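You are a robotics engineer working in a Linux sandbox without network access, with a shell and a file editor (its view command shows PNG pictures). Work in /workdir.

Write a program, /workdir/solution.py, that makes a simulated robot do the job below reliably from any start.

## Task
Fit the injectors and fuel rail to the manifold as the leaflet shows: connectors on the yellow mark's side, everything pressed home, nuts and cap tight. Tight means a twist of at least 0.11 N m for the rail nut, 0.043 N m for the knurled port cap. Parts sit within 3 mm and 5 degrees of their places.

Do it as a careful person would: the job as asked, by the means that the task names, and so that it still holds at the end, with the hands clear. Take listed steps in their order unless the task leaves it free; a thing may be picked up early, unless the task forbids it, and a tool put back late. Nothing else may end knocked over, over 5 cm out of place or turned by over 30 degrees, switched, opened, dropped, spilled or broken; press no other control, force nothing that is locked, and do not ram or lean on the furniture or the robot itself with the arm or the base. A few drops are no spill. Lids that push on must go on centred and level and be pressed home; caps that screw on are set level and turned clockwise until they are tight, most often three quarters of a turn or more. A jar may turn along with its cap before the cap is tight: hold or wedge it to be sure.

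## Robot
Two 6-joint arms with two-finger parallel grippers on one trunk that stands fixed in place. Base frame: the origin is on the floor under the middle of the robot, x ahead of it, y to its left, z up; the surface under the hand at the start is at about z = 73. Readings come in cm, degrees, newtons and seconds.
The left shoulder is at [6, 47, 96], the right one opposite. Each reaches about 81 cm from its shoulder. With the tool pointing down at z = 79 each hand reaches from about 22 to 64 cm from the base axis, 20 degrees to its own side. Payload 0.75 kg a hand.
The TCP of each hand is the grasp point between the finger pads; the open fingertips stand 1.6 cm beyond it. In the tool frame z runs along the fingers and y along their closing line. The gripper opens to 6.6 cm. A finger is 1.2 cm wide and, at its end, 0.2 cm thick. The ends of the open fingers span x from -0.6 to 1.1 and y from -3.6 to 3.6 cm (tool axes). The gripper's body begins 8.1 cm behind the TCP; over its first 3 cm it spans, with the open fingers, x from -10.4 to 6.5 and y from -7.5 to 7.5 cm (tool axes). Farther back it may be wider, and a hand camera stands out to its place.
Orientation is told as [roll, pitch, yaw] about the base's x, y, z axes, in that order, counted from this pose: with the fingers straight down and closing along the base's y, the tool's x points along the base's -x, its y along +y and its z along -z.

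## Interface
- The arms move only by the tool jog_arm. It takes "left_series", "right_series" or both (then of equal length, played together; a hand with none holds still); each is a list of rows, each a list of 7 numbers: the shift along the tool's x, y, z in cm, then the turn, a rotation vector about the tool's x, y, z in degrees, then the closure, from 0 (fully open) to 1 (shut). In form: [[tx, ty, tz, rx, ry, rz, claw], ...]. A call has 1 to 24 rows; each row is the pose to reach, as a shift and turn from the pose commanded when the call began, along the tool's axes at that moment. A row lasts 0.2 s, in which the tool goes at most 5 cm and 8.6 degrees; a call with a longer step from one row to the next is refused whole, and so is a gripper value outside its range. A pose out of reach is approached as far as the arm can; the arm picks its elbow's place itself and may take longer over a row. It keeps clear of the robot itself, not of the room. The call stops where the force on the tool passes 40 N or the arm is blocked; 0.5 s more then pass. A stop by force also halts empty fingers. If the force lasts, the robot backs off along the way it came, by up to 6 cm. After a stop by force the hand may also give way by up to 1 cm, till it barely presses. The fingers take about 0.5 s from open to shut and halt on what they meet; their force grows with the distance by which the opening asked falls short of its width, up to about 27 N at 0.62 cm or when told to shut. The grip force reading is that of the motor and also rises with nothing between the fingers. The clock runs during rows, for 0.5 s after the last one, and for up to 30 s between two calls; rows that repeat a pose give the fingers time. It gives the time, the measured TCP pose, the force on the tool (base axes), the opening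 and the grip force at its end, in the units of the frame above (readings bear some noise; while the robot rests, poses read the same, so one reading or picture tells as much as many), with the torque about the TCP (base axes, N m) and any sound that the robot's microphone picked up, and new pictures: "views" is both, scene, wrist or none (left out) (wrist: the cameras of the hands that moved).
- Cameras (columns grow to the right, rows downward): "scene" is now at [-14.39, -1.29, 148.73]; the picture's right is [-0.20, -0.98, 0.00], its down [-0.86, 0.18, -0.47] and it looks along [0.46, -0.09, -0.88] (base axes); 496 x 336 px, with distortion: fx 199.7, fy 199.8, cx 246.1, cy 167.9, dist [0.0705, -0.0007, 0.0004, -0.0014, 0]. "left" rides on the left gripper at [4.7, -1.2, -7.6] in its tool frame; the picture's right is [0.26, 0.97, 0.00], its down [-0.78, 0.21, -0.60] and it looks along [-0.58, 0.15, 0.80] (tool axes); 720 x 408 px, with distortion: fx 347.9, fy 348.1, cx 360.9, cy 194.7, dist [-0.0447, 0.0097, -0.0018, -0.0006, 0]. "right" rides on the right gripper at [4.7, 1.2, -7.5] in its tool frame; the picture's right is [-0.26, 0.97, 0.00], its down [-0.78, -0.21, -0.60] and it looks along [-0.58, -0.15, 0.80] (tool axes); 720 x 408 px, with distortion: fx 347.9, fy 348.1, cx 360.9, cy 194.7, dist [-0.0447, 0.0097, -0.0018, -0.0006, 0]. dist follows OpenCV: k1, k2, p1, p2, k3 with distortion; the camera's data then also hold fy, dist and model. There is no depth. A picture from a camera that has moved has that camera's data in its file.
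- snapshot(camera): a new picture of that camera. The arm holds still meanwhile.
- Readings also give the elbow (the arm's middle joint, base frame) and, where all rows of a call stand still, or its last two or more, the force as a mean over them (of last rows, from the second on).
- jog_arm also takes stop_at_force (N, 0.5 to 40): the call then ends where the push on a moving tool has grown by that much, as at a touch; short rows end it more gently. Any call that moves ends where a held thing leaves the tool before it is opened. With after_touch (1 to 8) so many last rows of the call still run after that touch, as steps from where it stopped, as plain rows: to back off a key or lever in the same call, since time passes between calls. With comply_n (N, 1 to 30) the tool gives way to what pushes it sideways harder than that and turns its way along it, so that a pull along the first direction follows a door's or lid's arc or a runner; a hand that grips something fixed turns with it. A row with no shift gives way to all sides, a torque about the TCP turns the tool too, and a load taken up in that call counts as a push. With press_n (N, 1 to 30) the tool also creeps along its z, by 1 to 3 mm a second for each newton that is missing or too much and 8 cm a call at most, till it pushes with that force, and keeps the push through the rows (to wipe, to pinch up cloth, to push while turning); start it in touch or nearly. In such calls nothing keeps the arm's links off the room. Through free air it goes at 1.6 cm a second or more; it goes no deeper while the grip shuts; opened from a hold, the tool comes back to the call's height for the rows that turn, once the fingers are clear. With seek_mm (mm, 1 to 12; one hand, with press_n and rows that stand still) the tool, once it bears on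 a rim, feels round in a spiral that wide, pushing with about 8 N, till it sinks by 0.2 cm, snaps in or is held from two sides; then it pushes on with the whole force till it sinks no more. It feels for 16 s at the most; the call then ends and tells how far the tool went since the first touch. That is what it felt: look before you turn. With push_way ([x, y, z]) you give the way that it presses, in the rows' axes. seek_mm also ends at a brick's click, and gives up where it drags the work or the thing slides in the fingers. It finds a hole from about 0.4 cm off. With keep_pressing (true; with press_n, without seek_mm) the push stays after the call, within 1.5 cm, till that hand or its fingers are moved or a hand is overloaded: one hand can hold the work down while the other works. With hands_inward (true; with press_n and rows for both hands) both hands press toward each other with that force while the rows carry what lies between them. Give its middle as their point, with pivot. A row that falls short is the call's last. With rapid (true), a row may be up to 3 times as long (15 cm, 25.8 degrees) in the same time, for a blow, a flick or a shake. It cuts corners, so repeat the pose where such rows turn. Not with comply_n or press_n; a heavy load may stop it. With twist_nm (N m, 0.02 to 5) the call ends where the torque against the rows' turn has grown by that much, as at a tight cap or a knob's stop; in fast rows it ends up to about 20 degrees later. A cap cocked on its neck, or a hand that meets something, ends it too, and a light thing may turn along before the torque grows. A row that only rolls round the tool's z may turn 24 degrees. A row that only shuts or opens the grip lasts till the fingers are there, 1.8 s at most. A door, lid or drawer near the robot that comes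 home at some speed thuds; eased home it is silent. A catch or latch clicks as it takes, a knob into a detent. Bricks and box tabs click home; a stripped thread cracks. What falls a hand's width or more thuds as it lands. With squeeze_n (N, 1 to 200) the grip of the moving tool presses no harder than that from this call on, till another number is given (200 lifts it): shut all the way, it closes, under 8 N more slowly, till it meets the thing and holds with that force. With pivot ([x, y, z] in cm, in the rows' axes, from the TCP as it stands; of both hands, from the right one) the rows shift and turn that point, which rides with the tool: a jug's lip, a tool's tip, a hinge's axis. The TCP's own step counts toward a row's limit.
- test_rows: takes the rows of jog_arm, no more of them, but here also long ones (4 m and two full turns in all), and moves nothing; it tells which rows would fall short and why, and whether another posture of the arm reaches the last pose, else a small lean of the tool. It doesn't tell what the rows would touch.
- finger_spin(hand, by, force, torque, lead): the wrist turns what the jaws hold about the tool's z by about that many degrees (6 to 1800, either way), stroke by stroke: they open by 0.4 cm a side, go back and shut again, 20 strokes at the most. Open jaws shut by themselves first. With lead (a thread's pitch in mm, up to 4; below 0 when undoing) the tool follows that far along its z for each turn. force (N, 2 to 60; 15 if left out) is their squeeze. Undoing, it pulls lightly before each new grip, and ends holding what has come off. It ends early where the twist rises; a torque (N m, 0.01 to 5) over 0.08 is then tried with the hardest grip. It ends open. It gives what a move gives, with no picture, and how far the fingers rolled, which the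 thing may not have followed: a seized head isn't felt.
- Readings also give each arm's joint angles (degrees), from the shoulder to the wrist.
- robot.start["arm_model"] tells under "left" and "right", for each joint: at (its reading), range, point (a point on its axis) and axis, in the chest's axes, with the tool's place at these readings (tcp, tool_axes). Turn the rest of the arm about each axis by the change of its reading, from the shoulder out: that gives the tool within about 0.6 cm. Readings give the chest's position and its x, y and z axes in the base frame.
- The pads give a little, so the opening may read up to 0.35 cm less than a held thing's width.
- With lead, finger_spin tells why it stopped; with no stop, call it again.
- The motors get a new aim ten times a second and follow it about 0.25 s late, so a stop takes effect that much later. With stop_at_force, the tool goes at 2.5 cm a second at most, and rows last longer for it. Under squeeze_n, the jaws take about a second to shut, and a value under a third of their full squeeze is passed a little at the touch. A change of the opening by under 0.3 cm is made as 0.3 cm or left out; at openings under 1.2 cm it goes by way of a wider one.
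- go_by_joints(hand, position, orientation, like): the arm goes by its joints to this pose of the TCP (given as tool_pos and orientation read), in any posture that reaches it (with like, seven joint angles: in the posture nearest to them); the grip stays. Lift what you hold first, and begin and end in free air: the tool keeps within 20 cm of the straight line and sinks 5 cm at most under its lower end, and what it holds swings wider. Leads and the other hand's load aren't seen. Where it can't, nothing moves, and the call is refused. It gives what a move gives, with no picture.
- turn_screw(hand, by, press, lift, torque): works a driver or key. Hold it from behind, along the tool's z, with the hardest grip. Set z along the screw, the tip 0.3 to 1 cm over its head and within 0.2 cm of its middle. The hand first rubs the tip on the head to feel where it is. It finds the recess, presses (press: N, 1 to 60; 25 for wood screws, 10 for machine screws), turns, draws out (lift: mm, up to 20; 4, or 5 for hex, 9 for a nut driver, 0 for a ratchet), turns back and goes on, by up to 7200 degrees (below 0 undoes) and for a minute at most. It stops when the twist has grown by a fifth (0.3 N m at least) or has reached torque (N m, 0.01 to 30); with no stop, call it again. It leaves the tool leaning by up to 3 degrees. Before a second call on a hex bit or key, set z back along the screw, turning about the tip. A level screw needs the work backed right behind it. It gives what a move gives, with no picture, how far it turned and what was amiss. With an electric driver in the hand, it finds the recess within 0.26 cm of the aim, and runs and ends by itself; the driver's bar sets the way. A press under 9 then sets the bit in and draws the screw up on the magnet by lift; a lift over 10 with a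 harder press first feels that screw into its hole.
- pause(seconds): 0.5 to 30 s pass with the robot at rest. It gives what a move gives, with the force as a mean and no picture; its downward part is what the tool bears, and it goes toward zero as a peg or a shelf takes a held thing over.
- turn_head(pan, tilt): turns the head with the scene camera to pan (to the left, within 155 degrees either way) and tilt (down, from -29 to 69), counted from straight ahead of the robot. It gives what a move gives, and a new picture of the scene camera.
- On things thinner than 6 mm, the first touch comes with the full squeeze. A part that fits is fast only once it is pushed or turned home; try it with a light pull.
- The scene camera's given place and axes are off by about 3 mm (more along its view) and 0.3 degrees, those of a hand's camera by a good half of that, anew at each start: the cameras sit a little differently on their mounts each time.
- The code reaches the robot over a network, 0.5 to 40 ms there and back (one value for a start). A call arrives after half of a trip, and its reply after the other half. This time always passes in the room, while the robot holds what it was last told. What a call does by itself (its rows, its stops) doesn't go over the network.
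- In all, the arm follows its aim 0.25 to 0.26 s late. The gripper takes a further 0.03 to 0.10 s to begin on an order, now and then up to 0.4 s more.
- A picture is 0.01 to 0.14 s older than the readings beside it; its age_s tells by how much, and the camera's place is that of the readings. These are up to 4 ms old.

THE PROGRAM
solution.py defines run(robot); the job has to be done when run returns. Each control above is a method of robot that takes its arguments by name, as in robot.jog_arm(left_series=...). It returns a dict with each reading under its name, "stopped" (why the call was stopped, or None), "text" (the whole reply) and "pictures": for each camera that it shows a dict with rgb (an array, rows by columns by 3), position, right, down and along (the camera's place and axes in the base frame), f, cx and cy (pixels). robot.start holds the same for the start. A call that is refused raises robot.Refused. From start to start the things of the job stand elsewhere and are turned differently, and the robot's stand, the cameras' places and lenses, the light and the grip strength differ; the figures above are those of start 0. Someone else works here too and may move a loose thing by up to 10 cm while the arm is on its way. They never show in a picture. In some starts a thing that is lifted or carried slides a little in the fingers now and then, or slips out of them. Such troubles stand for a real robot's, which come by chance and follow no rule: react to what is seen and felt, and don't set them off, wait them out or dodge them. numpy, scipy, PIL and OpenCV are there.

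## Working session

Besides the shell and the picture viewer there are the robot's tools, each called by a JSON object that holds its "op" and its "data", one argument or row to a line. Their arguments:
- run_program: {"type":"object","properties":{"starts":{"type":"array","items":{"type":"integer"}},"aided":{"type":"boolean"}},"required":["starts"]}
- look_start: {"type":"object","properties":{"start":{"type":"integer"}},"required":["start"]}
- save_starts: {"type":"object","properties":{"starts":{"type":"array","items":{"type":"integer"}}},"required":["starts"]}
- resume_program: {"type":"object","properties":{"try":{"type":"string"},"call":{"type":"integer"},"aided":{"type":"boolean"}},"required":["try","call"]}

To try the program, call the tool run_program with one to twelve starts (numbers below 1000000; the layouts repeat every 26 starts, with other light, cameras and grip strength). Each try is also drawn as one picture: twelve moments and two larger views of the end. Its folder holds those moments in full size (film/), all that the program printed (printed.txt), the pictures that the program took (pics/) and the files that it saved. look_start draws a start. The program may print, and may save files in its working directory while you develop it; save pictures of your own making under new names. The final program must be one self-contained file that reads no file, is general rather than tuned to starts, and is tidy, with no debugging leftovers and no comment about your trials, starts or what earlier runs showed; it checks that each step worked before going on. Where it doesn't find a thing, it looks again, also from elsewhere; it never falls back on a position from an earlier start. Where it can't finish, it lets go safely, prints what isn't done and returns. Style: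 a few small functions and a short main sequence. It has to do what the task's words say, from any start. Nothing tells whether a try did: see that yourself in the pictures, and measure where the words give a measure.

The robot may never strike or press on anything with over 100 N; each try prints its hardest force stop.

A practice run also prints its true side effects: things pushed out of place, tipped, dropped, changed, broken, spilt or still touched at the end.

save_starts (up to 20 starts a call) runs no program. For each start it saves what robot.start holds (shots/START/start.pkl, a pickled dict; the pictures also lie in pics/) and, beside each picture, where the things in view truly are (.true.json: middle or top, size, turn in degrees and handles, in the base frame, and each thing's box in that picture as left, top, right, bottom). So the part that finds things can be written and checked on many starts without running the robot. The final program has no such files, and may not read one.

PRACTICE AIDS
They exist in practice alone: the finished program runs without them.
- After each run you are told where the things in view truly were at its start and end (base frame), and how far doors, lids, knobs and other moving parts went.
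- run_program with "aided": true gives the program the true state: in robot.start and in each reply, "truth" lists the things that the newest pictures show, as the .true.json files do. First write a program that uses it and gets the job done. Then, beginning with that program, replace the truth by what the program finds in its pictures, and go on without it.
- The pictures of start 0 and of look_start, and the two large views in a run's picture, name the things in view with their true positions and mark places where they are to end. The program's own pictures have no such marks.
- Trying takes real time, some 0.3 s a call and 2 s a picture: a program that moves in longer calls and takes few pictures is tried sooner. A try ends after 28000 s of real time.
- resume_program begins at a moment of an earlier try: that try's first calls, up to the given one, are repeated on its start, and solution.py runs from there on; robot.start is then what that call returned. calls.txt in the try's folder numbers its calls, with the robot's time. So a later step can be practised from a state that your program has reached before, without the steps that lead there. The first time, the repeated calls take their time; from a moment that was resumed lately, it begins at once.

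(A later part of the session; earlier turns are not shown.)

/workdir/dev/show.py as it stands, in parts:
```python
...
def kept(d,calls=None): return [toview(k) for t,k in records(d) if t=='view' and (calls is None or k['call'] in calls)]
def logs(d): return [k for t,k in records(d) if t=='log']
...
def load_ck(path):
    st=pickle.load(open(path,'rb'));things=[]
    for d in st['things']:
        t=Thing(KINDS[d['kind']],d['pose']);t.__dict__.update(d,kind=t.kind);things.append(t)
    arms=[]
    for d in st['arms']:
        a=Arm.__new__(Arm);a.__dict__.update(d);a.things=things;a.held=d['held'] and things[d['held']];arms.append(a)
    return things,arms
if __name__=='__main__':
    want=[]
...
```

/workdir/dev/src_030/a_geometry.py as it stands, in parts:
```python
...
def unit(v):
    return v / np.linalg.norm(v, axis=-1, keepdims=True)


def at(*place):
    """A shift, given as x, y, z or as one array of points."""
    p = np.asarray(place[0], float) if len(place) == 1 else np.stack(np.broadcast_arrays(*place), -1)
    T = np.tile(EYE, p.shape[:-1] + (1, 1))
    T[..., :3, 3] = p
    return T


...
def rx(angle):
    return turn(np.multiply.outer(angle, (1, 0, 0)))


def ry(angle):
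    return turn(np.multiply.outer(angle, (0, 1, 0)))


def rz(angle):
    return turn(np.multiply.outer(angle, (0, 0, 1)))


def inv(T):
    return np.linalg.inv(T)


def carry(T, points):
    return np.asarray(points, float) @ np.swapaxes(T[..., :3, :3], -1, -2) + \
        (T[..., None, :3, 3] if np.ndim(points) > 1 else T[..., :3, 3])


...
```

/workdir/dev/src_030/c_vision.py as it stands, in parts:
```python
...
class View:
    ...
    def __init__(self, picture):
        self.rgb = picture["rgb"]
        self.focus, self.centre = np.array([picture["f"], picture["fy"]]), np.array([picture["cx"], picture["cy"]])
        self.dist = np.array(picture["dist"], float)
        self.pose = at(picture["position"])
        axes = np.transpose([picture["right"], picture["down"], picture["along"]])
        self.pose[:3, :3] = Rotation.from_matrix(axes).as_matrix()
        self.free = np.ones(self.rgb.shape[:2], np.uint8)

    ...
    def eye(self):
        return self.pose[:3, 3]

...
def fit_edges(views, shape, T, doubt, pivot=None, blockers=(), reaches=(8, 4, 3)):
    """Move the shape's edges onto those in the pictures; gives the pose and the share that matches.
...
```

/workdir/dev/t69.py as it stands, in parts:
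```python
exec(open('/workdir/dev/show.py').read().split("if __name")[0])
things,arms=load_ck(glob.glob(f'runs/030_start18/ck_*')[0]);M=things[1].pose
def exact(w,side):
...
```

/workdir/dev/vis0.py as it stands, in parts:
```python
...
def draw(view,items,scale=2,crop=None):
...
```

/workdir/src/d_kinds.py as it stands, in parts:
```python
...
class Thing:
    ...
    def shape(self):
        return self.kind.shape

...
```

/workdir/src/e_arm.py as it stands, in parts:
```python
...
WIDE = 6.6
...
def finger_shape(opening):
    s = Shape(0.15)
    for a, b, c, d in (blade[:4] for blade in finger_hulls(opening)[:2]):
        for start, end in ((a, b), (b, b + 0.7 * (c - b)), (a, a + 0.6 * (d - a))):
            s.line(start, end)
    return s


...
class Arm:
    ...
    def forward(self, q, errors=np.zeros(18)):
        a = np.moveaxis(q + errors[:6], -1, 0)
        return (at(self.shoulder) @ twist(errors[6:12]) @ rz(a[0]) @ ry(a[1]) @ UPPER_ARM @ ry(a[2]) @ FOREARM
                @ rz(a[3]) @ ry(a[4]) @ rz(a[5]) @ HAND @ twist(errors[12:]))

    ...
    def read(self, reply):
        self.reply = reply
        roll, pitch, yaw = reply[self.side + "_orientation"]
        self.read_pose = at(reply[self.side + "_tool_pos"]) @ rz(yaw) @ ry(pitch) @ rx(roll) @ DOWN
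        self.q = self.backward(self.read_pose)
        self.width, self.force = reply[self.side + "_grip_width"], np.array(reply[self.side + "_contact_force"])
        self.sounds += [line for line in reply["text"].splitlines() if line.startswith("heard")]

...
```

```bash
cd /workdir && cat > dev/t73.py <<'E'
exec(open('/workdir/dev/show.py').read().split("if __name")[0])
def res(a):
    q,P,rays=map(np.array,zip(*a.sightings))
    seen=unit(carry(inv(a.forward(q,a.errors)@a.mount),P))
    return np.degrees(np.sqrt(((seen-rays)**2).sum(-1).mean(-1)))
s=18
things,arms=load_ck(glob.glob(f'runs/030_start{s}/ck_*')[0]);M=things[1]
V=kept(f'030_start{s}');a=arms[0];print(a.mount)
V=[v for v in V if v.side==a.side and any(np.allclose(v.q,x[0]) for x in a.sightings)][1:]
ims=[]
for v in V:
    v.pose=a.forward(v.q,a.errors)@a.mount
    T,m=fit_edges([v],M.shape,M.pose,(2,0.7),a.forward(v.q,a.errors)[:3,3],reaches=(12,8,5,3,3));print(v.call,round(m,2),v.q)
    ims.append(draw(v,[(M.shape,T),(finger_shape(v.width),a.forward(v.q,a.errors))],1))
v=V[0];v.free[:]=1;ims[3]=draw(v,[(finger_shape(WIDE),a.forward(v.q,a.errors))],1)
cv2.imwrite('v/o.jpg',np.vstack([np.hstack(ims[i:i+2]) for i in (0,2)])[...,::-1],[1,88])
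print(load_ck(glob.glob(f'runs/030_start9/ck_*')[0])[1][0].mount)
for s in (18,25,9,2):
    v=kept(f'030_start{s}',range(10))[0];print(s,v.focus,v.centre,v.dist*10)
E
python3 dev/t73.py
```

```text
[[ 0.26 -0.78 -0.58  4.69]
 [ 0.97  0.21  0.16 -1.08]
 [-0.   -0.6   0.8  -7.41]
 [ 0.    0.    0.    1.  ]]
6 0.68 [-49.75  22.82  84.98   1.    55.33  -2.62]
9 0.63 [ -14.02   22.25  107.43  -75.63   42.53 -130.  ]
12 0.58 [-22.72  46.85  45.05 -25.42  80.29 160.82]
14 0.67 [-58.84  21.69  86.54  39.11  49.83 138.04]
17 0.68 [ -32.22   44.12   42.09  -23.17   81.39 -119.74]
19 0.67 [-29.79   7.22 126.15 -89.96  30.37   9.78]
21 0.67 [ -47.69   16.04   94.31    4.11   35.18 -142.07]
24 0.68 [-32.69   8.85 112.57 -14.85  24.36 112.18]
26 0.66 [-54.49  43.79  43.    20.05  97.4   35.94]
27 0.64 [-54.49  43.79  43.    20.05  97.4   35.94]
[[ 0.26 -0.78 -0.58  4.65]
 [ 0.97  0.21  0.15 -1.18]
 [-0.   -0.6   0.8  -7.63]
 [ 0.    0.    0.    1.  ]]
18 [347.9 348.1] [360.9 194.7] [-0.45  0.1  -0.02 -0.01  0.  ]
25 [347.9 348.1] [360.9 194.7] [-0.45  0.1  -0.02 -0.01  0.  ]
9 [347.9 348.1] [360.9 194.7] [-0.45  0.1  -0.02 -0.01  0.  ]
2 [347.9 348.1] [360.9 194.7] [-0.45  0.1  -0.02 -0.01  0.  ]
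```

View /workdir/v/o.jpg

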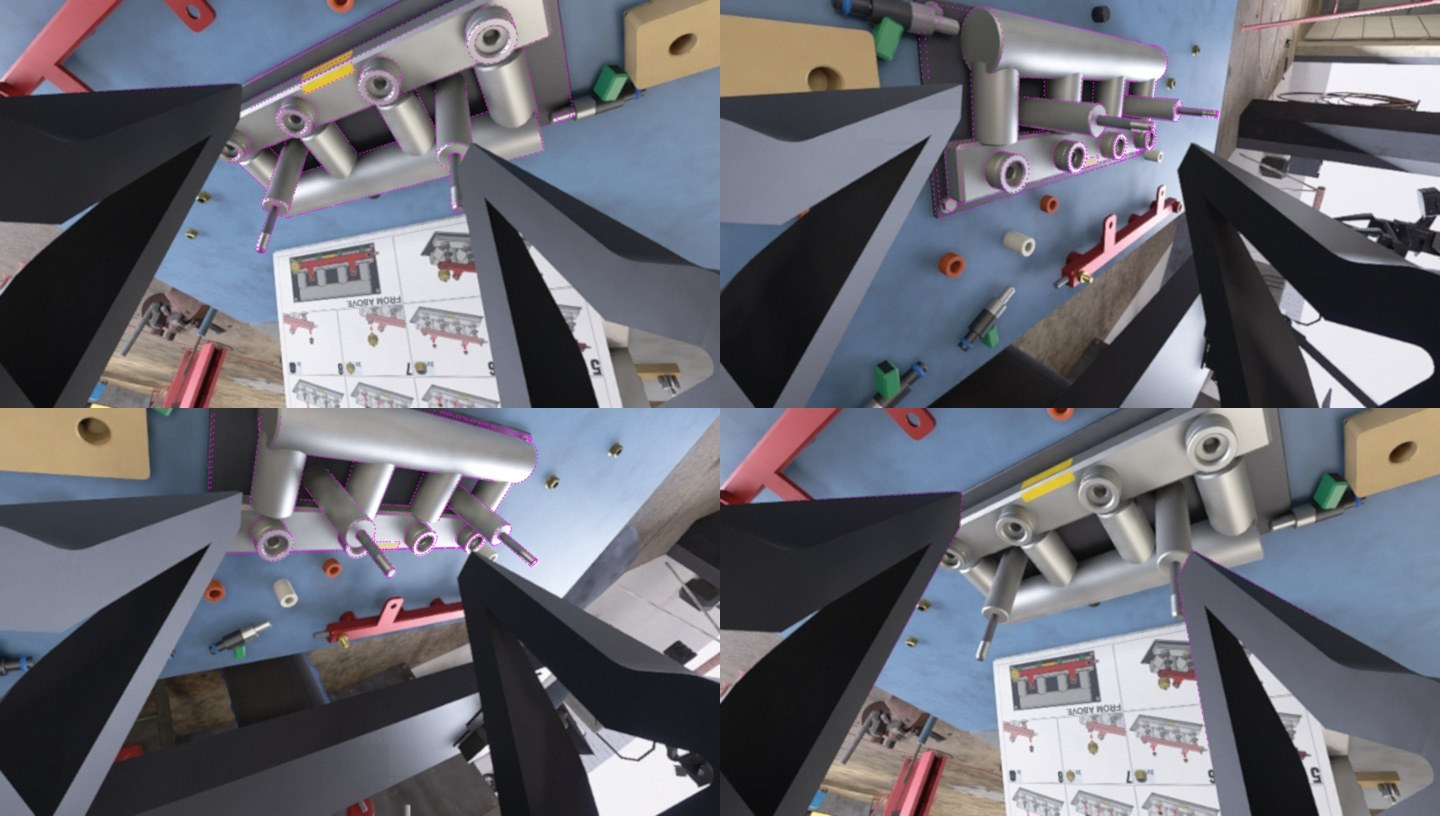

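```bash
cd /workdir && cat > dev/t74.py <<'E'
exec(open('/workdir/dev/show.py').read().split("if __name")[0])
def lever(a,q,com=(-1.5,0,-10)):
    z=lambda q:carry(a.forward(q),com)[...,2]
    return np.degrees((z(q[:,None]+0.01*np.eye(6))-z(q)[:,None])*100)
def fit(a,F,sig,skip=None):
    q,P,rays=map(np.array,zip(*a.sightings));w=np.ones(len(q));n=F.shape[-1]
    if skip is not None: w[skip]=0
    doubt=np.r_[np.repeat((1,4,0.5,1.5,0.1,0.15),3),np.full(n,sig)]
    r=lambda e:unit(carry(inv(a.forward(q+F@e[18:],e[:18])@a.mount),P))-rays
    e=least_squares(lambda e:np.r_[(r(e)*w[:,None,None]).ravel()/0.005,e/doubt],np.r_[a.errors,np.zeros(n)],loss='soft_l1').x
    return e,np.degrees(np.sqrt((r(e)**2).sum(-1).mean(-1)))
D=lambda x:x[:,:,None]*np.eye(6)
if __name__=='__main__':
  for s,k in ((18,0),(18,1),(25,0),(25,1),(13,1),(6,0)):
    a=load_ck(glob.glob(f'runs/030_start{s}/ck_*')[0])[1][k];q=np.array([x[0] for x in a.sightings]);L=lever(a,q)
    print(s,k)
    for name,F,sig in (('none',D(0*q),1),('flex',D(L/(1,30,30,8,8,1.5)),1),('lash',D(np.tanh(L/(1,1,1,1,1,0.2)))[...,3:],1),('gain',D((q-q.mean(0))/60),1),('sin',np.concatenate([D(np.sin(np.radians(q))),D(np.cos(np.radians(q)))],2),1)):
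        e,r=fit(a,F,sig);print('  ',name,round(np.sqrt((r**2).mean()),3),e[18:],e[15:18])
  print(L)
E
python3 dev/t74.py
```

```text
18 0
   none 0.37 [0. 0. 0. 0. 0. 0.] [ 0.04  0.09 -0.53]
   flex 0.305 [-0.   -0.13  1.85 -1.5  -0.83  0.24] [ 0.03  0.17 -0.01]
   lash 0.368 [-0.14  0.01  0.07] [ 0.03  0.09 -0.41]
   gain 0.256 [-0.61 -1.72 -1.81 -0.76 -1.21 -0.07] [ 0.19  0.13 -0.62]
   sin 0.236 [-0.09 -0.49  1.13 -0.65 -1.42  0.05  0.16  0.77  1.12 -0.53 -0.35 -0.15] [ 0.11  0.17 -0.47]
18 1
   none 0.276 [0. 0. 0. 0. 0. 0.] [-0.03 -0.12 -0.1 ]
   flex 0.237 [-0.    0.1   1.98 -0.68 -0.62  0.33] [-0.04 -0.11  0.16]
   lash 0.249 [-0.37 -0.22  0.04] [-0.07 -0.13  0.18]
   gain 0.205 [-0.79 -0.94 -0.96 -0.59 -0.44 -0.01] [ 0.07 -0.1  -0.53]
   sin 0.148 [-0.64 -0.95 -0.55 -0.33 -0.69  0.18  0.2   1.03  1.36  1.07  0.41 -0.22] [ 0.08 -0.11 -0.75]
25 0
   none 0.152 [0. 0. 0. 0. 0. 0.] [-0.1   0.   -0.11]
   flex 0.139 [-0.    0.16  0.27 -0.18  0.03  0.22] [-0.1  -0.03 -0.03]
   lash 0.145 [-0.03  0.05  0.11] [-0.1  -0.02 -0.05]
   gain 0.118 [ 0.64  0.61  0.31 -0.27  0.24 -0.05] [-0.14 -0.01  0.08]
   sin 0.112 [ 0.8   0.34  0.08 -0.4   0.18 -0.16  0.   -0.35 -0.25  0.15 -0.17 -0.09] [-0.13 -0.01  0.1 ]
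25 1
   none 0.166 [0. 0. 0. 0. 0. 0.] [-0.09  0.06 -0.28]
   flex 0.159 [ 0.    0.04  0.17 -0.25 -0.05  0.22] [-0.1   0.07 -0.15]
   lash 0.151 [-0.14  0.01  0.16] [-0.09  0.05 -0.15]
   gain 0.157 [-0.12 -0.24 -0.2  -0.19 -0.29  0.  ] [-0.08  0.06 -0.13]
   sin 0.118 [ 0.72 -0.28  0.41 -0.33  0.46  0.07  1.03 -0.4   0.26 -0.07  0.35 -0.05] [-0.08  0.05 -0.08]
13 1
   none 0.154 [0. 0. 0. 0. 0. 0.] [-0.09  0.03  0.05]
   flex 0.138 [-0.   -0.34  0.12  0.35  0.14  0.22] [-0.05  0.02 -0.11]
   lash 0.141 [0.11 0.05 0.14] [-0.05  0.01 -0.04]
   gain 0.145 [ 0.01  0.26 -0.11  0.02  0.01 -0.03] [-0.06  0.03 -0.09]
   sin 0.132 [ 0.17  0.22 -0.    0.07  0.41 -0.13  0.03  0.55  0.1   0.17  0.27 -0.11] [-0.08  0.03 -0.07]
6 0
   none 0.111 [0. 0. 0. 0. 0. 0.] [-0.07 -0.01 -0.04]
   flex 0.102 [ 0.   -0.09  0.12  0.06  0.03  0.3 ] [-0.05  0.   -0.07]
   lash 0.097 [0.08 0.03 0.19] [-0.06  0.02 -0.08]
   gain 0.099 [ 0.1   0.1  -0.18 -0.11 -0.15 -0.03] [-0.05  0.01  0.02]
   sin 0.092 [-0.25 -0.1  -0.37  0.05  0.4  -0.11  0.3   0.31  0.28 -0.11  0.65  0.07] [-0.05 -0.01  0.02]
[[  0.   -49.26 -32.9    0.18  -4.38  -0.  ]
 [  0.   -46.66 -27.8   -5.5    2.75  -1.05]
 [  0.   -56.72 -32.98   4.27  -2.41   0.43]
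 [  0.   -42.08 -29.73  -2.75   1.93   1.16]
 [  0.   -55.36 -30.37  -5.48  -0.25  -0.45]
 [  0.   -50.57 -33.62   1.46  -4.71   0.62]
 [  0.   -44.94 -31.58  -2.16  -5.03  -0.87]
 [  0.   -56.35 -32.69  -2.35  -2.47   0.45]
 [  0.   -48.13 -32.96  -2.68  -3.4    0.86]]
```

```bash
cd /workdir && cat > dev/t75.py <<'E'
exec(open('/workdir/dev/show.py').read().split("if __name")[0])
L=logs('030_start18')
print([ (k,v) for k,v in L[5][3].items() if k!='truth'][:8], L[5][1])
import json
for c in (5,6,9,12):
    f=glob.glob(f'runs/030_start18/pics/{c:03d}_left.json')
    if f:
        j=json.load(open(f[0]));print(c,j['position'],j.get('age_s'),j['along'])
        v=kept('030_start18',[c])[0];a=load_ck('runs/030_start18/ck_125.pkl')[1][0];C=a.forward(v.q)@v.mount;print('     ',C[:3,3],C[:3,2])
def fit(a,mode):
    q,P,rays=map(np.array,zip(*a.sightings));c=P.mean((0,1))
    doubt=np.r_[np.repeat((1,4,0.5,1.5,0.1,0.15),3),np.full(4,2.)]
    def r(e):
        global UPPER_ARM,FOREARM
        x=e[18:];Q,R=P,rays
        UPPER_ARM,FOREARM=at(5.955,0,30),at(0,0,30)
        if mode=='scale': Q=c+(P-c)*(1+x[0]/100)
        if mode=='focus': R=unit(rays*(1,1,1+x[0]/100))
        if mode=='links': UPPER_ARM,FOREARM=at(5.955,x[2],30+x[0]),at(x[3],0,30+x[1])
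        if mode=='twist': UPPER_ARM,FOREARM=at(5.955,0,30)@rx(x[0])@rz(x[1]),at(0,0,30)@rx(x[2])@ry(x[3])
        return unit(carry(inv(a.forward(q,e[:18])@a.mount),Q))-R
    e=least_squares(lambda e:np.r_[r(e).ravel()/0.005,e/doubt],np.r_[a.errors,np.zeros(4)],loss='soft_l1').x
    return e,np.degrees(np.sqrt((r(e)**2).sum(-1).mean(-1)))
for s,k in ((18,0),(18,1),(25,0),(25,1),(13,1),(6,0),(9,0),(21,1)):
    a=load_ck(glob.glob(f'runs/030_start{s}/ck_*')[0])[1][k];o=[]
    for mode in('scale','focus','links','twist'):
        e,r=fit(a,mode);o.append(f'{mode} {np.sqrt((r**2).mean()):.3f} {e[18:19] if mode in "scalefocus" else e[18:]}')
    print(s,k,*o)
E
python3 dev/t75.py | cut -c1-260
```

```text
[('stopped', None), ('taken', '')] snapshot
6 [34.06, 12.02, 98.86] 0.139 [0.6437, -0.4748, -0.6003]
      [34.03 12.04 98.84] [ 0.65 -0.47 -0.6 ]
18 0 scale 0.291 [5.89] focus 0.369 [0.02] links 0.263 [-2.19 -1.25 -0.43  0.87] twist 0.335 [-0.1  -0.   -0.39 -0.75]
18 1 scale 0.239 [3.43] focus 0.274 [0.55] links 0.234 [-1.18 -0.73  0.13  0.44] twist 0.255 [ 0.04  0.11  0.38 -0.25]
25 0 scale 0.147 [-1.12] focus 0.151 [0.34] links 0.147 [0.18 0.28 0.05 0.02] twist 0.133 [-0.17  0.88  0.22 -0.11]
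25 1 scale 0.161 [0.58] focus 0.166 [0.01] links 0.151 [-0.14  0.15  0.03  0.31] twist 0.133 [ 0.06 -0.59 -0.14 -0.41]
13 1 scale 0.154 [-0.09] focus 0.154 [-0.05] links 0.151 [ 0.06 -0.01 -0.08 -0.11] twist 0.150 [-0.11 -0.15 -0.02  0.04]
6 0 scale 0.110 [0.42] focus 0.110 [-0.23] links 0.095 [-0.19 -0.03 -0.28  0.22] twist 0.094 [-0.15 -0.09 -0.18 -0.12]
9 0 scale 0.060 [-0.14] focus 0.059 [0.22] links 0.059 [ 0.1   0.02 -0.02  0.03] twist 0.058 [-0.03  0.07 -0.03 -0.18]
21 1 scale 0.060 [-0.08] focus 0.059 [0.12] links 0.051 [-0.02  0.22 -0.01  0.03] twist 0.055 [0.02 0.03 0.08 0.04]
```

```bash
cd /workdir; ls; ls src dev runs | head -200; wc -l src/*; cat dev/go.sh; cat dev/build.py
```

```text
__pycache__
dev
pics
runs
shots
solution.py
src
start0
v
dev:
P.pkl
P2.pkl
Tinj0.pkl
Tinj1.pkl
ba.py
base0.py
build.py
calls.py
devtail.py
ed.py
env.py
go.sh
hand.pkl
hard.sh
hyp0.pkl
hyp1.pkl
inj.pkl
ins0.pkl
ins1.pkl
insp.pkl
kin.py
lib.py
mkhand.py
mkinsp.py
n.sh
rail.pkl
reg.pkl
resume.txt
run1.py
show.py
src_029
src_030
src_old
t1.py
t10.py
t11.py
t12.py
t13.py
t14.py
t15.py
t16.py
t17.py
t18.py
t19.py
t2.py
t20.py
t21.py
t22.py
t23.py
t24.py
t25.py
t26.py
t27.py
t28.py
t29.py
t3.py
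t30.py
t31.py
t32.py
t33.py
t34.py
t35.py
t36.py
t4.py
t40.py
t41.py
t42.py
t43.py
t44.py
t45.py
t46.py
t5.py
t50.py
t51.py
t52.py
t53.py
t54.py
t55.py
t56.py
t57.py
t58.py
t59.py
t6.py
t60.py
t61.py
t62.py
t63.py
t64.py
t65.py
t66.py
t67.py
t68.py
t69.py
t7.py
t70.py
t71.py
t72.py
t73.py
t74.py
t75.py
t8.py
t9.py
vis0.py
x1.py
x2.py
x3.py
zoom.py

runs:
002_start1
004_start0
005_start17
006_start17
006_start43
007_start0
007_start8
008_start0
009_start11
009_start13
009_start18
009_start21
009_start22
009_start4
009_start5
009_start8
010_start0
011_start0
012_start0
013_start0
014_start0
015_start0
016_start0
017_start0
018_start0
019_start0
020_start0
021_start0
022_start0
023_start0
024_start0
025_start0
026_start0
027_start0
028_start0
029_start1
029_start12
029_start17
029_start22
029_start26
029_start4
029_start5
029_start8
030_start13
030_start15
030_start16
030_start18
030_start19
030_start2
030_start21
030_start23
030_start24
030_start25
030_start6
030_start9
031_start18

src:
a_geometry.py
b_shapes.py
c_vision.py
d_kinds.py
e_arm.py
f_bench.py
g_plan.py
h_handle.py
i_steps.py
  104 src/a_geometry.py
  219 src/b_shapes.py
  212 src/c_vision.py
  242 src/d_kinds.py
  326 src/e_arm.py
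  147 src/f_bench.py
  127 src/g_plan.py
  286 src/h_handle.py
  111 src/i_steps.py
 1774 total
#!/bin/bash
# go.sh [run call [steps]]
cd /workdir; python3 dev/build.py dev/devtail.py
if [ -n "$3" ]; then echo "STATE['steps']=$3" >> solution.py; fi
python3 -m py_compile solution.py; python3 -m pyflakes solution.py 2>/dev/null | grep -v "redefinition\|imported but"
if [ -n "$1" ]; then ls /workdir/runs/$1*/ck_$2.pkl | tee dev/resume.txt; fi
import glob,sys
src=''.join(open(f).read() for f in sorted(glob.glob('/workdir/src/[a-y]_*.py')))
for f in sys.argv[1:]: src+=open(f).read()
open('/workdir/solution.py','w').write(src)
```

```bash
cd /workdir; cat src/a_* src/b_* src/c_*
```

```text
"""Fit seals, injectors, spacers, rail, nuts, regulator and cap to the manifold.

Lengths are in cm and angles in degrees. A pose is a 4 x 4 matrix, and most helpers take
whole stacks of them. Every part is found by fitting a model of it to the pictures.
"""
from dataclasses import dataclass
from functools import cached_property, lru_cache, partial
from itertools import islice, product
from typing import Callable

import cv2
import numpy as np
from scipy.optimize import least_squares
from scipy.spatial.transform import Rotation

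TABLE = 73.0
UP = np.array([0.0, 0.0, 1.0])
EYE = np.eye(4)
RANDOM = np.random.default_rng(0)


class Trouble(Exception):
    """A step did not work out."""


# ---------------------------------------------------------------- poses

def unit(v):
    return v / np.linalg.norm(v, axis=-1, keepdims=True)


def at(*place):
    """A shift, given as x, y, z or as one array of points."""
    p = np.asarray(place[0], float) if len(place) == 1 else np.stack(np.broadcast_arrays(*place), -1)
    T = np.tile(EYE, p.shape[:-1] + (1, 1))
    T[..., :3, 3] = p
    return T


def lifted(height, T):
    return at(0, 0, height) @ T


def turn(vector):
    """A turn, given as a rotation vector."""
    vector = np.asarray(vector, float)
    T = at(np.zeros(vector.shape))
    R = Rotation.from_rotvec(vector.reshape(-1, 3), degrees=True).as_matrix()
    T[..., :3, :3] = R.reshape(vector.shape + (3,))
    return T


def rx(angle):
    return turn(np.multiply.outer(angle, (1, 0, 0)))


def ry(angle):
    return turn(np.multiply.outer(angle, (0, 1, 0)))


def rz(angle):
    return turn(np.multiply.outer(angle, (0, 0, 1)))


def inv(T):
    return np.linalg.inv(T)


def carry(T, points):
    return np.asarray(points, float) @ np.swapaxes(T[..., :3, :3], -1, -2) + \
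        (T[..., None, :3, 3] if np.ndim(points) > 1 else T[..., :3, 3])


def twist(x, pivot=(0, 0, 0)):
    """A turn by x[:3] about the pivot, then a shift by x[3:]."""
    return at(pivot + x[..., 3:]) @ turn(x[..., :3]) @ at(np.negative(pivot))


def rotation_of(T):
    return Rotation.from_matrix(T[..., :3, :3]).as_rotvec(degrees=True)


def yaw_of(T):
    return np.degrees(np.arctan2(T[..., 1, 0], T[..., 0, 0]))


def tilt_of(T):
    return np.degrees(np.arccos(np.clip(T[..., 2, 2], -1, 1)))


def apart(a, b):
    return np.linalg.norm(np.subtract(a, b), axis=-1)


def score_of(fit):
    return fit[1]


def grid(*axes):
    """All combinations of the given values, one column for each."""
    return np.array(list(product(*axes)), float).T


DOWN = ry(180)


# ---------------------------------------------------------------- models of the things

class Shape:
    """Coloured cylinders and boxes, with the edges that they show in a picture."""

    def __init__(self, step):
        self.step, self.solids, self.lines, self.flanks = step, [], [], []

    def spread(self, length, least=2):
        n = max(least, round(length / self.step))
        return (np.arange(n) + 0.5) / n

    def line(self, a, b):
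        t = self.spread(apart(a, b))
        self.lines.append((a + np.outer(t, b - a), np.tile(unit(b - a), (len(t), 1))))

    def circle(self, T, radius):
        around = T @ rz(360 * self.spread(6.3 * radius, 12))
        self.lines.append((carry(around, (radius, 0, 0)), around[:, :3, 1]))

    def cylinder(self, colour, radius, z0, z1, T=EYE, rims=(0, 1), flanks=True):
        self.solids.append((colour, T @ at(0, 0, (z0 + z1) / 2), np.array([radius, radius, (z1 - z0) / 2]), True))
        for end in rims:
            self.circle(T @ at(0, 0, (z0, z1)[end]), radius)
        if flanks:
            along = T @ at(0, 0, z0 + (z1 - z0) * self.spread(z1 - z0))
            self.flanks.append((along[:, :3, 3], T[:3, 2], radius))

    def box(self, colour, low, high, T=EYE, edges=True):
        self.solids.append((colour, T @ at(np.add(low, high) / 2), np.subtract(high, low) / 2, False))
        corners = carry(T, list(product(*zip(low, high))))
        for i, bit in product(range(8), (1, 2, 4)):
            if edges and not i & bit:
                self.line(corners[i], corners[i + bit])

    def distance(self, points):
        """Distance of points from the surface, negative inside."""
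        best, columns = np.inf, points.reshape(-1, 3).T.copy()
        for _, T, half, is_round in self.solids:
            p = np.abs(T[:3, :3].T @ (columns - T[:3, 3:]))
            d = [np.sqrt(p[0] ** 2 + p[1] ** 2), p[2]] - half[1:, None] if is_round else p - half[:, None]
            best = np.minimum(best, np.sqrt((np.maximum(d, 0) ** 2).sum(0)) + np.minimum(d.max(0), 0))
        return best.reshape(points.shape[:-1])

    def hides(self, points, eye, grow=-0.03):
        """Which of the points the shape hides from the eye."""
        hidden = np.zeros(points.shape[:-1], bool)
        for _, T, half, is_round in self.solids:
            half = half + grow
            p, d = (points - T[:3, 3]) @ T[:3, :3], (eye - points) @ T[:3, :3] + 1e-9
            a, b = (-half - p) / d, (half - p) / d
            enter, leave = np.minimum(a, b).max(-1), np.maximum(a, b).min(-1)
            if is_round:
                A, B = (d[..., :2] ** 2).sum(-1), (p * d)[..., :2].sum(-1)
                root = np.sqrt(np.maximum(B * B - A * ((p[..., :2] ** 2).sum(-1) - half[0] ** 2), 0))
                enter, leave = np.maximum(enter, (-B - root) / A), np.minimum(leave, (root - B) / A)
            hidden |= np.maximum(enter, 0) < np.minimum(leave, 1)
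        return hidden

    def edges(self, eye):
        """Points on the edges seen from the eye, and the edges' directions."""
        lines = list(self.lines)
        for (middle, axis, radius), sign in product(self.flanks, (1, -1)):
            out = eye - middle[0] - axis * (axis @ (eye - middle[0]))
            k = min(radius / np.linalg.norm(out), 1)
            offset = radius * (k * unit(out) + sign * np.sqrt(1 - k * k) * np.cross(axis, unit(out)))
            lines.append((middle + offset, np.tile(axis, (len(middle), 1))))
        points, ways = map(np.concatenate, zip(*lines))
        seen = ~self.hides(points, eye)
        return points[seen], ways[seen]

    @cached_property
    def skin(self):
        """Points all over the surface, with their normals and colours."""
        points, normals, colours = [], [], []
        for colour, T, half, is_round in self.solids:
            faces = half.prod() / half
            n = int(8 * faces.sum() / self.step ** 2) + 8
            p, normal = RANDOM.uniform(-1, 1, (n, 3)), np.eye(3)[RANDOM.choice(3, n, p=faces / faces.sum())]
            normal *= np.sign(p)
            p = np.where(normal != 0, normal, p)
            if is_round:
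                p[:, :2] = unit(p[:, :2]) * np.abs(p[:, :2]).max(1, keepdims=True)
                normal[:, :2] = p[:, :2] * (normal[:, 2:] == 0)
            points.append(carry(T, p * half))
            normals.append(normal @ T[:3, :3].T)
            colours.append(np.full(n, list(COLOURS).index(colour)))
        points, normals, colours = map(np.concatenate, (points, normals, colours))
        keep = RANDOM.permutation(np.flatnonzero(self.distance(points + 0.02 * normals) > 0))
        return points[keep], normals[keep], colours[keep]

    @cached_property
    def hulls(self):
        """The corners of each solid."""
        rim = np.concatenate([carry(rz(np.arange(0, 360, 30)), (1, 0, z)) for z in (-1, 1)])
        cube = grid(*[(-1, 1)] * 3).T
        return [carry(T, half * (rim if is_round else cube)) for _, T, half, is_round in self.solids]

    @cached_property
    def corners(self):
        return np.concatenate(self.hulls)

    @cached_property
    def bounds(self):
        return self.corners.min(0), self.corners.max(0)

    @cached_property
    def middle(self):
        return np.mean(self.bounds, 0)


PORTS = at(0, np.array([-12, -4, 4, 12]), 0)
STUDS = at(4.2, np.array([-8, 8]), 0)
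PORT_TOP, POST_TOP, STUD_TOP = 4.33, 8.97, 13.25
RAIL_TOP, RAIL_END = 3.3, 14.3


def manifold_shape():
    s = Shape(0.4)
    s.box("grey", (-3.4, -16.33, 0), (11.38, 16.33, 0.75))
    s.box("light", (-2.04, -15.55, 0.75), (2.19, 15.55, 2.45))
    s.box("yellow", (-2.06, -2.42, 1.6), (-1.08, 2.42, 2.47))
    s.cylinder("light", 2.2, -13.4, 13.4, at(9.21, 0, 2.67) @ rx(90))
    for port in PORTS:
        s.cylinder("light", 1.47, 2.45, PORT_TOP, port)
        s.circle(port @ at(0, 0, PORT_TOP), 1.02)
        s.cylinder("light", 1.7, 2.19, 9.21, port @ at(0, 0, 2.33) @ ry(90), rims=())
    for stud in STUDS:
        s.cylinder("light", 1.2, 0.75, POST_TOP, stud, rims=(1,))
        s.cylinder("grey", 0.38, POST_TOP, STUD_TOP, stud)
    for x, y in product((-2.42, 10.75), (-15.54, 15.54)):
        s.cylinder("light", 0.49, 0.75, 0.98, at(x, y, 0), rims=(1,), flanks=False)
    return s


def rail_shape():
    s = Shape(0.3)
    s.box("red", (-1.1, -15.8, 1.4), (1.1, 15.8, RAIL_TOP - 0.3))
    s.box("red", (-0.83, -15.55, 1.1), (0.83, 15.55, RAIL_TOP))
    for port in PORTS:
        s.cylinder("red", 1.05, 0, 1.2, port, rims=(0,))
    for stud in STUDS:
        s.box("red", (-3.37, -1.2, RAIL_TOP - 0.5), (1.2, 1.2, RAIL_TOP), stud)
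        s.circle(stud @ at(0, 0, RAIL_TOP), 0.43)
    s.cylinder("red", 1.08, RAIL_TOP, 4.5, at(0, -RAIL_END, 0))
    s.circle(at(0, -RAIL_END, 4.5), 0.8)
    s.cylinder("brass", 0.7, RAIL_TOP, 3.7, at(0, RAIL_END, 0))
    s.cylinder("brass", 0.38, 3.7, 4.7, at(0, RAIL_END, 0))
    s.cylinder("grey", 0.33, 15.8, 17.55, at(0, 0, 2.3) @ rx(-90))
    return s


def injector_shape():
    s = Shape(0.15)
    s.cylinder("grey", 0.43, 0, 1.75, rims=(0,))
    s.cylinder("grey", 0.83, 1.75, 3.1, rims=(0,))
    s.cylinder("glossy", 0.84, 3.1, 5.25)
    s.cylinder("glossy", 0.52, 5.25, 6.85, rims=())
    s.cylinder("glossy", 0.42, 6.85, 7.0, rims=(1,), flanks=False)
    s.cylinder("blue", 0.66, 6.24, 6.52)
    s.box("green", (-2.8, -0.72, -0.56), (-0.42, 0.72, 0.56), at(0, 0, 3.92) @ ry(20))
    return s


def regulator_shape():
    s = Shape(0.2)
    s.cylinder("grey", 0.52, 0, 1.3, rims=(0,))
    s.cylinder("dark", 0.66, 0.3, 0.56)
    s.cylinder("brass", 1.81, 1.3, 3.55)
    s.cylinder("brass", 2.07, 2.27, 2.53)
    s.cylinder("brass", 1.3, 3.55, 4.05, rims=(1,), flanks=False)
    s.cylinder("brass", 0.24, 4.05, 5.15)
    return s


def ring_shape(colour, radius, height, hole=None):
    s = Shape(0.12)
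    s.cylinder(colour, radius, 0, height)
    for z in (0, height) if hole else ():
        s.circle(at(0, 0, z), hole)
    return s


def nut_shape():
    s = ring_shape("brass", 0.88, 0.18)
    s.cylinder("brass", 0.73, 0.18, 0.97, rims=(1,))
    s.cylinder("grey", 0.6, 0.8, 1.0, rims=(), flanks=False)
    s.circle(at(0, 0, 1.0), 0.42)
    return s


def cap_shape():
    s = ring_shape("dark", 0.77, 1.42)
    s.cylinder("glossy", 0.72, 1.42, 1.45, rims=(), flanks=False)
    s.circle(EYE, 0.4)
    return s


def board_shape():
    s = Shape(0.4)
    s.box("wood", (-2.6, -12.25, 0), (2.6, 12.25, 2.35))
    return s


def leaflet_shape(height=28.2):
    """The front of a tent card; its origin is under the middle of the front edge."""
    s = Shape(1.0)
    s.box("white", (0, -21, 0), (0.2, 21, height), ry(20))
    return s


def with_table(s, front, side, back):
    """The shape with a strip of the table before it and at either side."""
    s.box("table", (front - 3, -side, 0), (front, side, 0.01), edges=False)
    for y in (-side - 5, side):
        s.box("table", (front, y, 0), (back, y + 5, 0.01), edges=False)
    return s


# ---------------------------------------------------------------- pictures

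# Each colour as ranges of log(red / green), log(blue / green) and log brightness against the table.
COLOURS = {
    "table": ((-0.9, -0.1), (0.1, 0.6), (-0.95, 0.4)),
    "light": ((-0.1, 0.15), (-0.2, 0.08), (-0.25, 2)),
    "white": ((-0.1, 0.15), (-0.2, 0.08), (-0.1, 2)),
    "grey": ((-0.11, 0.2), (-0.2, 0.1), (-1.2, 2)),
    "dark": ((-0.6, 0.25), (-0.2, 0.5), (-4, -0.6)),
    "glossy": ((-0.11, 0.2), (-0.2, 0.12), (-4, 0.5)),
    "red": ((0.45, 3), (-0.15, 0.4), (-4, 1)),
    "orange": ((0.45, 2), (-1.2, -0.12), (-2.5, 1)),
    "brass": ((-0.1, 0.4), (-2, -0.2), (-2, 2)),
    "wood": ((0.05, 0.35), (-0.6, -0.15), (-1, 1)),
    "yellow": ((-0.05, 0.35), (-3, -0.35), (-0.6, 2)),
    "green": ((-2, -0.2), (-0.8, -0.05), (-2.5, 1)),
    "blue": ((-3, -0.4), (0.4, 2), (-1.6, 0.2)),
}
TABLE_TINT = np.array([0.82, 1.0, 1.21])


class View:
    """A picture with its camera's pose, and a mask of what the robot's own fingers leave free."""

    def __init__(self, picture):
        self.rgb = picture["rgb"]
        self.focus, self.centre = np.array([picture["f"], picture["fy"]]), np.array([picture["cx"], picture["cy"]])
        self.dist = np.array(picture["dist"], float)
        self.pose = at(picture["position"])
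        axes = np.transpose([picture["right"], picture["down"], picture["along"]])
        self.pose[:3, :3] = Rotation.from_matrix(axes).as_matrix()
        self.free = np.ones(self.rgb.shape[:2], np.uint8)

    @property
    def eye(self):
        return self.pose[:3, 3]

    @property
    @lru_cache(6)
    def smooth(self):
        return cv2.GaussianBlur(np.float32(255 * np.linspace(0, 1, 256) ** 0.8)[self.rgb], (0, 0), 0.8)

    @property
    @lru_cache(3)
    def edge_maps(self):
        """For each of eight directions, a blurred map of the edges across it."""
        gx, gy = cv2.Sobel(self.smooth, -1, 1, 0) / 8, cv2.Sobel(self.smooth, -1, 0, 1) / 8
        xx, xy, yy = (np.einsum("ijk,ijk->ij", a, b) for a, b in ((gx, gx), (gx, gy), (gy, gy)))
        slopes = [np.sqrt(np.abs(c * c * xx + 2 * c * s * xy + s * s * yy))
                  for c, s in np.float32(rz(np.arange(8) * 22.5)[:, :2, 0])]
        edges = np.maximum(slopes - 1.5 * np.roll(slopes, 4, 0), 0)
        maps = [cv2.GaussianBlur(edge / (edge + 4) * self.free, (0, 0), 2.5) for edge in edges]
        return np.array([near - cv2.blur(near, (31, 31)) for near in maps])

    @cached_property
    def colours(self):
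        """For each pixel, one bit for each colour that it has."""
        rgb = cv2.GaussianBlur(self.rgb.astype(np.float32), (0, 0), 0.7) + 4
        r, g, b = rgb.transpose(2, 0, 1)
        table = (b > 1.25 * r) & (g > 1.05 * r) & (b > 1.05 * g) & (b > 70) & (self.free > 0)
        tint = np.median(rgb[table], 0) if table.sum() > 3000 else 140 * TABLE_TINT
        r, g, b = np.log(rgb * np.float32(TABLE_TINT / tint)).transpose(2, 0, 1)
        hues = np.dstack([r - g, b - g, g])
        return sum(np.uint16(cv2.inRange(hues, *zip(*ranges)) & 1) << k for k, ranges in enumerate(COLOURS.values()))

    def shows(self, colour):
        return np.uint8(self.colours >> list(COLOURS).index(colour) & 1)

    def project(self, points):
        p = (points - self.eye) @ self.pose[:3, :3]
        x, y = np.moveaxis(np.clip(p[..., :2] / np.maximum(p[..., 2:], 0.2), -2, 2), -1, 0)
        k1, k2, p1, p2, _ = self.dist
        r = x * x + y * y
        k = 1 + k1 * r + k2 * r * r + 2 * (p1 * y + p2 * x)
        return np.stack([x * k + p2 * r, y * k + p1 * r], -1) * self.focus + self.centre

    def on_level(self, pixels, z):
        """Where the rays through the pixels reach this height."""
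        flat = cv2.undistortPoints(((pixels - self.centre) / self.focus).reshape(-1, 1, 2), np.eye(3), self.dist)
        rays = np.c_[flat[:, 0], np.ones(len(flat))] @ self.pose[:3, :3].T
        return self.eye + rays * (z - self.eye[2]) / np.minimum(rays[:, 2:], -1e-3)

    def cells(self, pixels):
        """Row and column of each pixel, and whether it is free to see."""
        size = np.array(self.free.shape[::-1])
        u, v = np.moveaxis(np.clip(pixels + 0.5, 0, size - 1).astype(int), -1, 0)
        return v, u, (self.free[v, u] > 0) & ((pixels > 2) & (pixels < size - 3)).all(-1)

    def sees(self, points):
        return self.cells(self.project(points))[2]

    def without(self, hulls, T):
        """The mask of free pixels, less the outlines of these convex bodies at this pose."""
        free = self.free.copy()
        for corners in hulls:
            outline = cv2.convexHull(self.project(carry(T, corners)).round().astype(np.int32))
            cv2.fillPoly(free, [outline], 0)
            cv2.polylines(free, [outline], True, 0, 5)
        return free

    def outline(self, shape, T, blockers=(), anywhere=False):
        """The shape's visible edge points, their pixels and the edges' normals in the picture."""
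        points, ways = shape.edges(carry(inv(T), self.eye))
        points, ways = carry(T, points), ways @ T[:3, :3].T
        pixels = self.project(points)
        tangents = self.project(points + 0.01 * ways) - pixels
        length = np.linalg.norm(tangents, axis=1) * apart(points, self.eye) * 100 / self.focus[0]
        seen = (self.cells(pixels)[2] | anywhere) & (length > 0.1 + np.arange(len(points)) * 0.5 % 0.81)
        seen[seen] = ~hidden(points[seen], self.eye, blockers)
        return points[seen], pixels[seen], unit(tangents[seen])[:, ::-1] * (1, -1)

    def steps(self, pixels, normals, reach):
        """Offsets and strengths of the colour steps met along each normal."""
        offsets = np.arange(-reach - 1, reach + 1.1, 0.5)
        profile, image = 0, self.smooth
        for aside in (-1.2, 0, 1.2):
            start = pixels + aside * normals[:, ::-1] * (1, -1)
            line = (start[:, None] + normals[:, None] * offsets[:, None]).astype(np.float32)
            profile = profile + cv2.remap(image, line, None, cv2.INTER_LINEAR, borderMode=cv2.BORDER_REPLICATE)
        slope = np.linalg.norm(profile[:, 2:] - profile[:, :-2], axis=2) / 5.2
        before, here, after = slope[:, :-2], slope[:, 1:-1], slope[:, 2:]
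        peak = (here >= before) & (here > after) & (here > 2)
        nudge = 0.25 * (before - after) / np.minimum(before - 2 * here + after, -1e-6)
        return offsets[2:-2] + np.where(peak, nudge, 0), np.where(peak, here / (here + 6), 0)

    def flow(self, points, pivot):
        """How far the points move in the picture for each unit of a twist about the pivot."""
        moved = carry(twist(0.01 * np.eye(6), pivot), points)
        return np.moveaxis(self.project(moved) - self.project(points), 0, -1) * 100


def hidden(points, eye, things, grow=-0.03):
    result = np.zeros(len(points), bool)
    for thing in things:
        back = inv(thing.pose)
        result |= thing.shape.hides(carry(back, points), carry(back, eye), grow)
    return result


def fit_edges(views, shape, T, doubt, pivot=None, blockers=(), reaches=(8, 4, 3)):
    """Move the shape's edges onto those in the pictures; gives the pose and the share that matches.

    doubt tells how far the pose may be off, in degrees and cm: one figure each, or three.
    """
    pivot = carry(T, shape.middle) if pivot is None else pivot
    prior, x = np.diag(np.repeat(doubt, 6 // len(doubt)) ** -2.0), np.zeros(6)
    for reach in reaches:
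        found = []
        for view in views:
            points, pixels, normals = view.outline(shape, twist(x, pivot) @ T, blockers)
            if len(points) > 5:
                flow = np.einsum("ni,nij->nj", normals, view.flow(points, pivot + x[3:]))
                found.append((*view.steps(pixels, normals, reach), flow))
        if not found:
            return T, 0.0
        offsets, strengths, flow = map(np.concatenate, zip(*found))
        dx = np.zeros(6)
        for blur in np.geomspace(reach / 2, max(reach / 5, 0.7), 6):
            weights = strengths * np.exp(-0.5 * ((offsets - (flow @ dx)[:, None]) / blur) ** 2)
            total = weights.sum(1)
            match = total / (total + 0.15)
            pull = flow.T * match / (4 * blur ** 2)
            dx = np.linalg.solve(pull @ flow + prior, pull @ ((weights * offsets).sum(1) / (total + 1e-9)) - prior @ x)
        x += dx
    return twist(x, pivot) @ T, match.sum() / max(len(match), 40)


def edge_scores(view, shape, poses):
    """How well the shape's edges match the picture at each of many poses near the first."""
    points, _, normals = view.outline(shape, poses[0], anywhere=True)
    pick = RANDOM.permutation(len(points))[:400]
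    bins = np.round(np.arctan2(normals[pick, 1], normals[pick, 0]) * 8 / np.pi).astype(int) % 8
    v, u, seen = view.cells(view.project(carry(poses @ inv(poses[0]), points[pick])))
    return (view.edge_maps[bins, v, u] * seen).sum(1) / (len(pick) + 20)


def colour_scores(views, shape, poses, exact=False):
    """How well the shape's colours fill its outline, and end there, at each pose: from -1 to 1.

    Only an exact score takes account of how the shape hides itself.
    """
    points, normals, colours = (a[:1200 if exact else 240] for a in shape.skin)
    total = count = 0
    for view in views:
        eyes = carry(inv(poses), view.eye)[:, None]
        facing = (unit(eyes - points) * normals).sum(-1)
        rim = (np.abs(facing) < 0.2) & (colours > 0)
        weights = np.where(rim, 0.6, np.maximum(facing, 0))
        halo = max(1.5 * shape.step, 2.5 * apart(eyes[0, 0], points[0]) / view.focus[0])
        probes = points + halo * rim[..., None] * normals
        if exact:
            weights = weights * ~shape.hides(probes + rim[..., None] * (probes - eyes), eyes)
        v, u, seen = view.cells(view.project(carry(poses, probes)))
        bits = view.colours[v, u]
        match = (bits >> colours & 1) - ((bits & 1) == (colours > 0))
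        total += (weights * seen * match * np.where(rim, -1, 1)).sum(1)
        count += (weights * np.maximum(seen, 0.1 if exact else 0.5)).sum(1)
    return total / count


def search(views, shape, poses, doubt, floor=TABLE):
    """Start from many poses and breed the one whose colours match best, above the floor."""
    for scale in (1, 0.7, 0.5, 0.3, 0.2, 0.1):
        sunk = np.maximum(floor - 0.1 - carry(poses, shape.corners)[..., 2].min(1), 0)
        scores = colour_scores(views, shape, poses) - 0.5 * sunk
        best = poses[np.argsort(-scores)[:15]]
        parents = np.repeat(best, 15, 0)
        x = RANDOM.normal(size=(len(parents), 6)) * np.repeat(doubt, 6 // len(doubt)) * scale
        poses = np.concatenate([best, twist(x, carry(parents, shape.middle)) @ parents])
    return best[0], scores.max()
```

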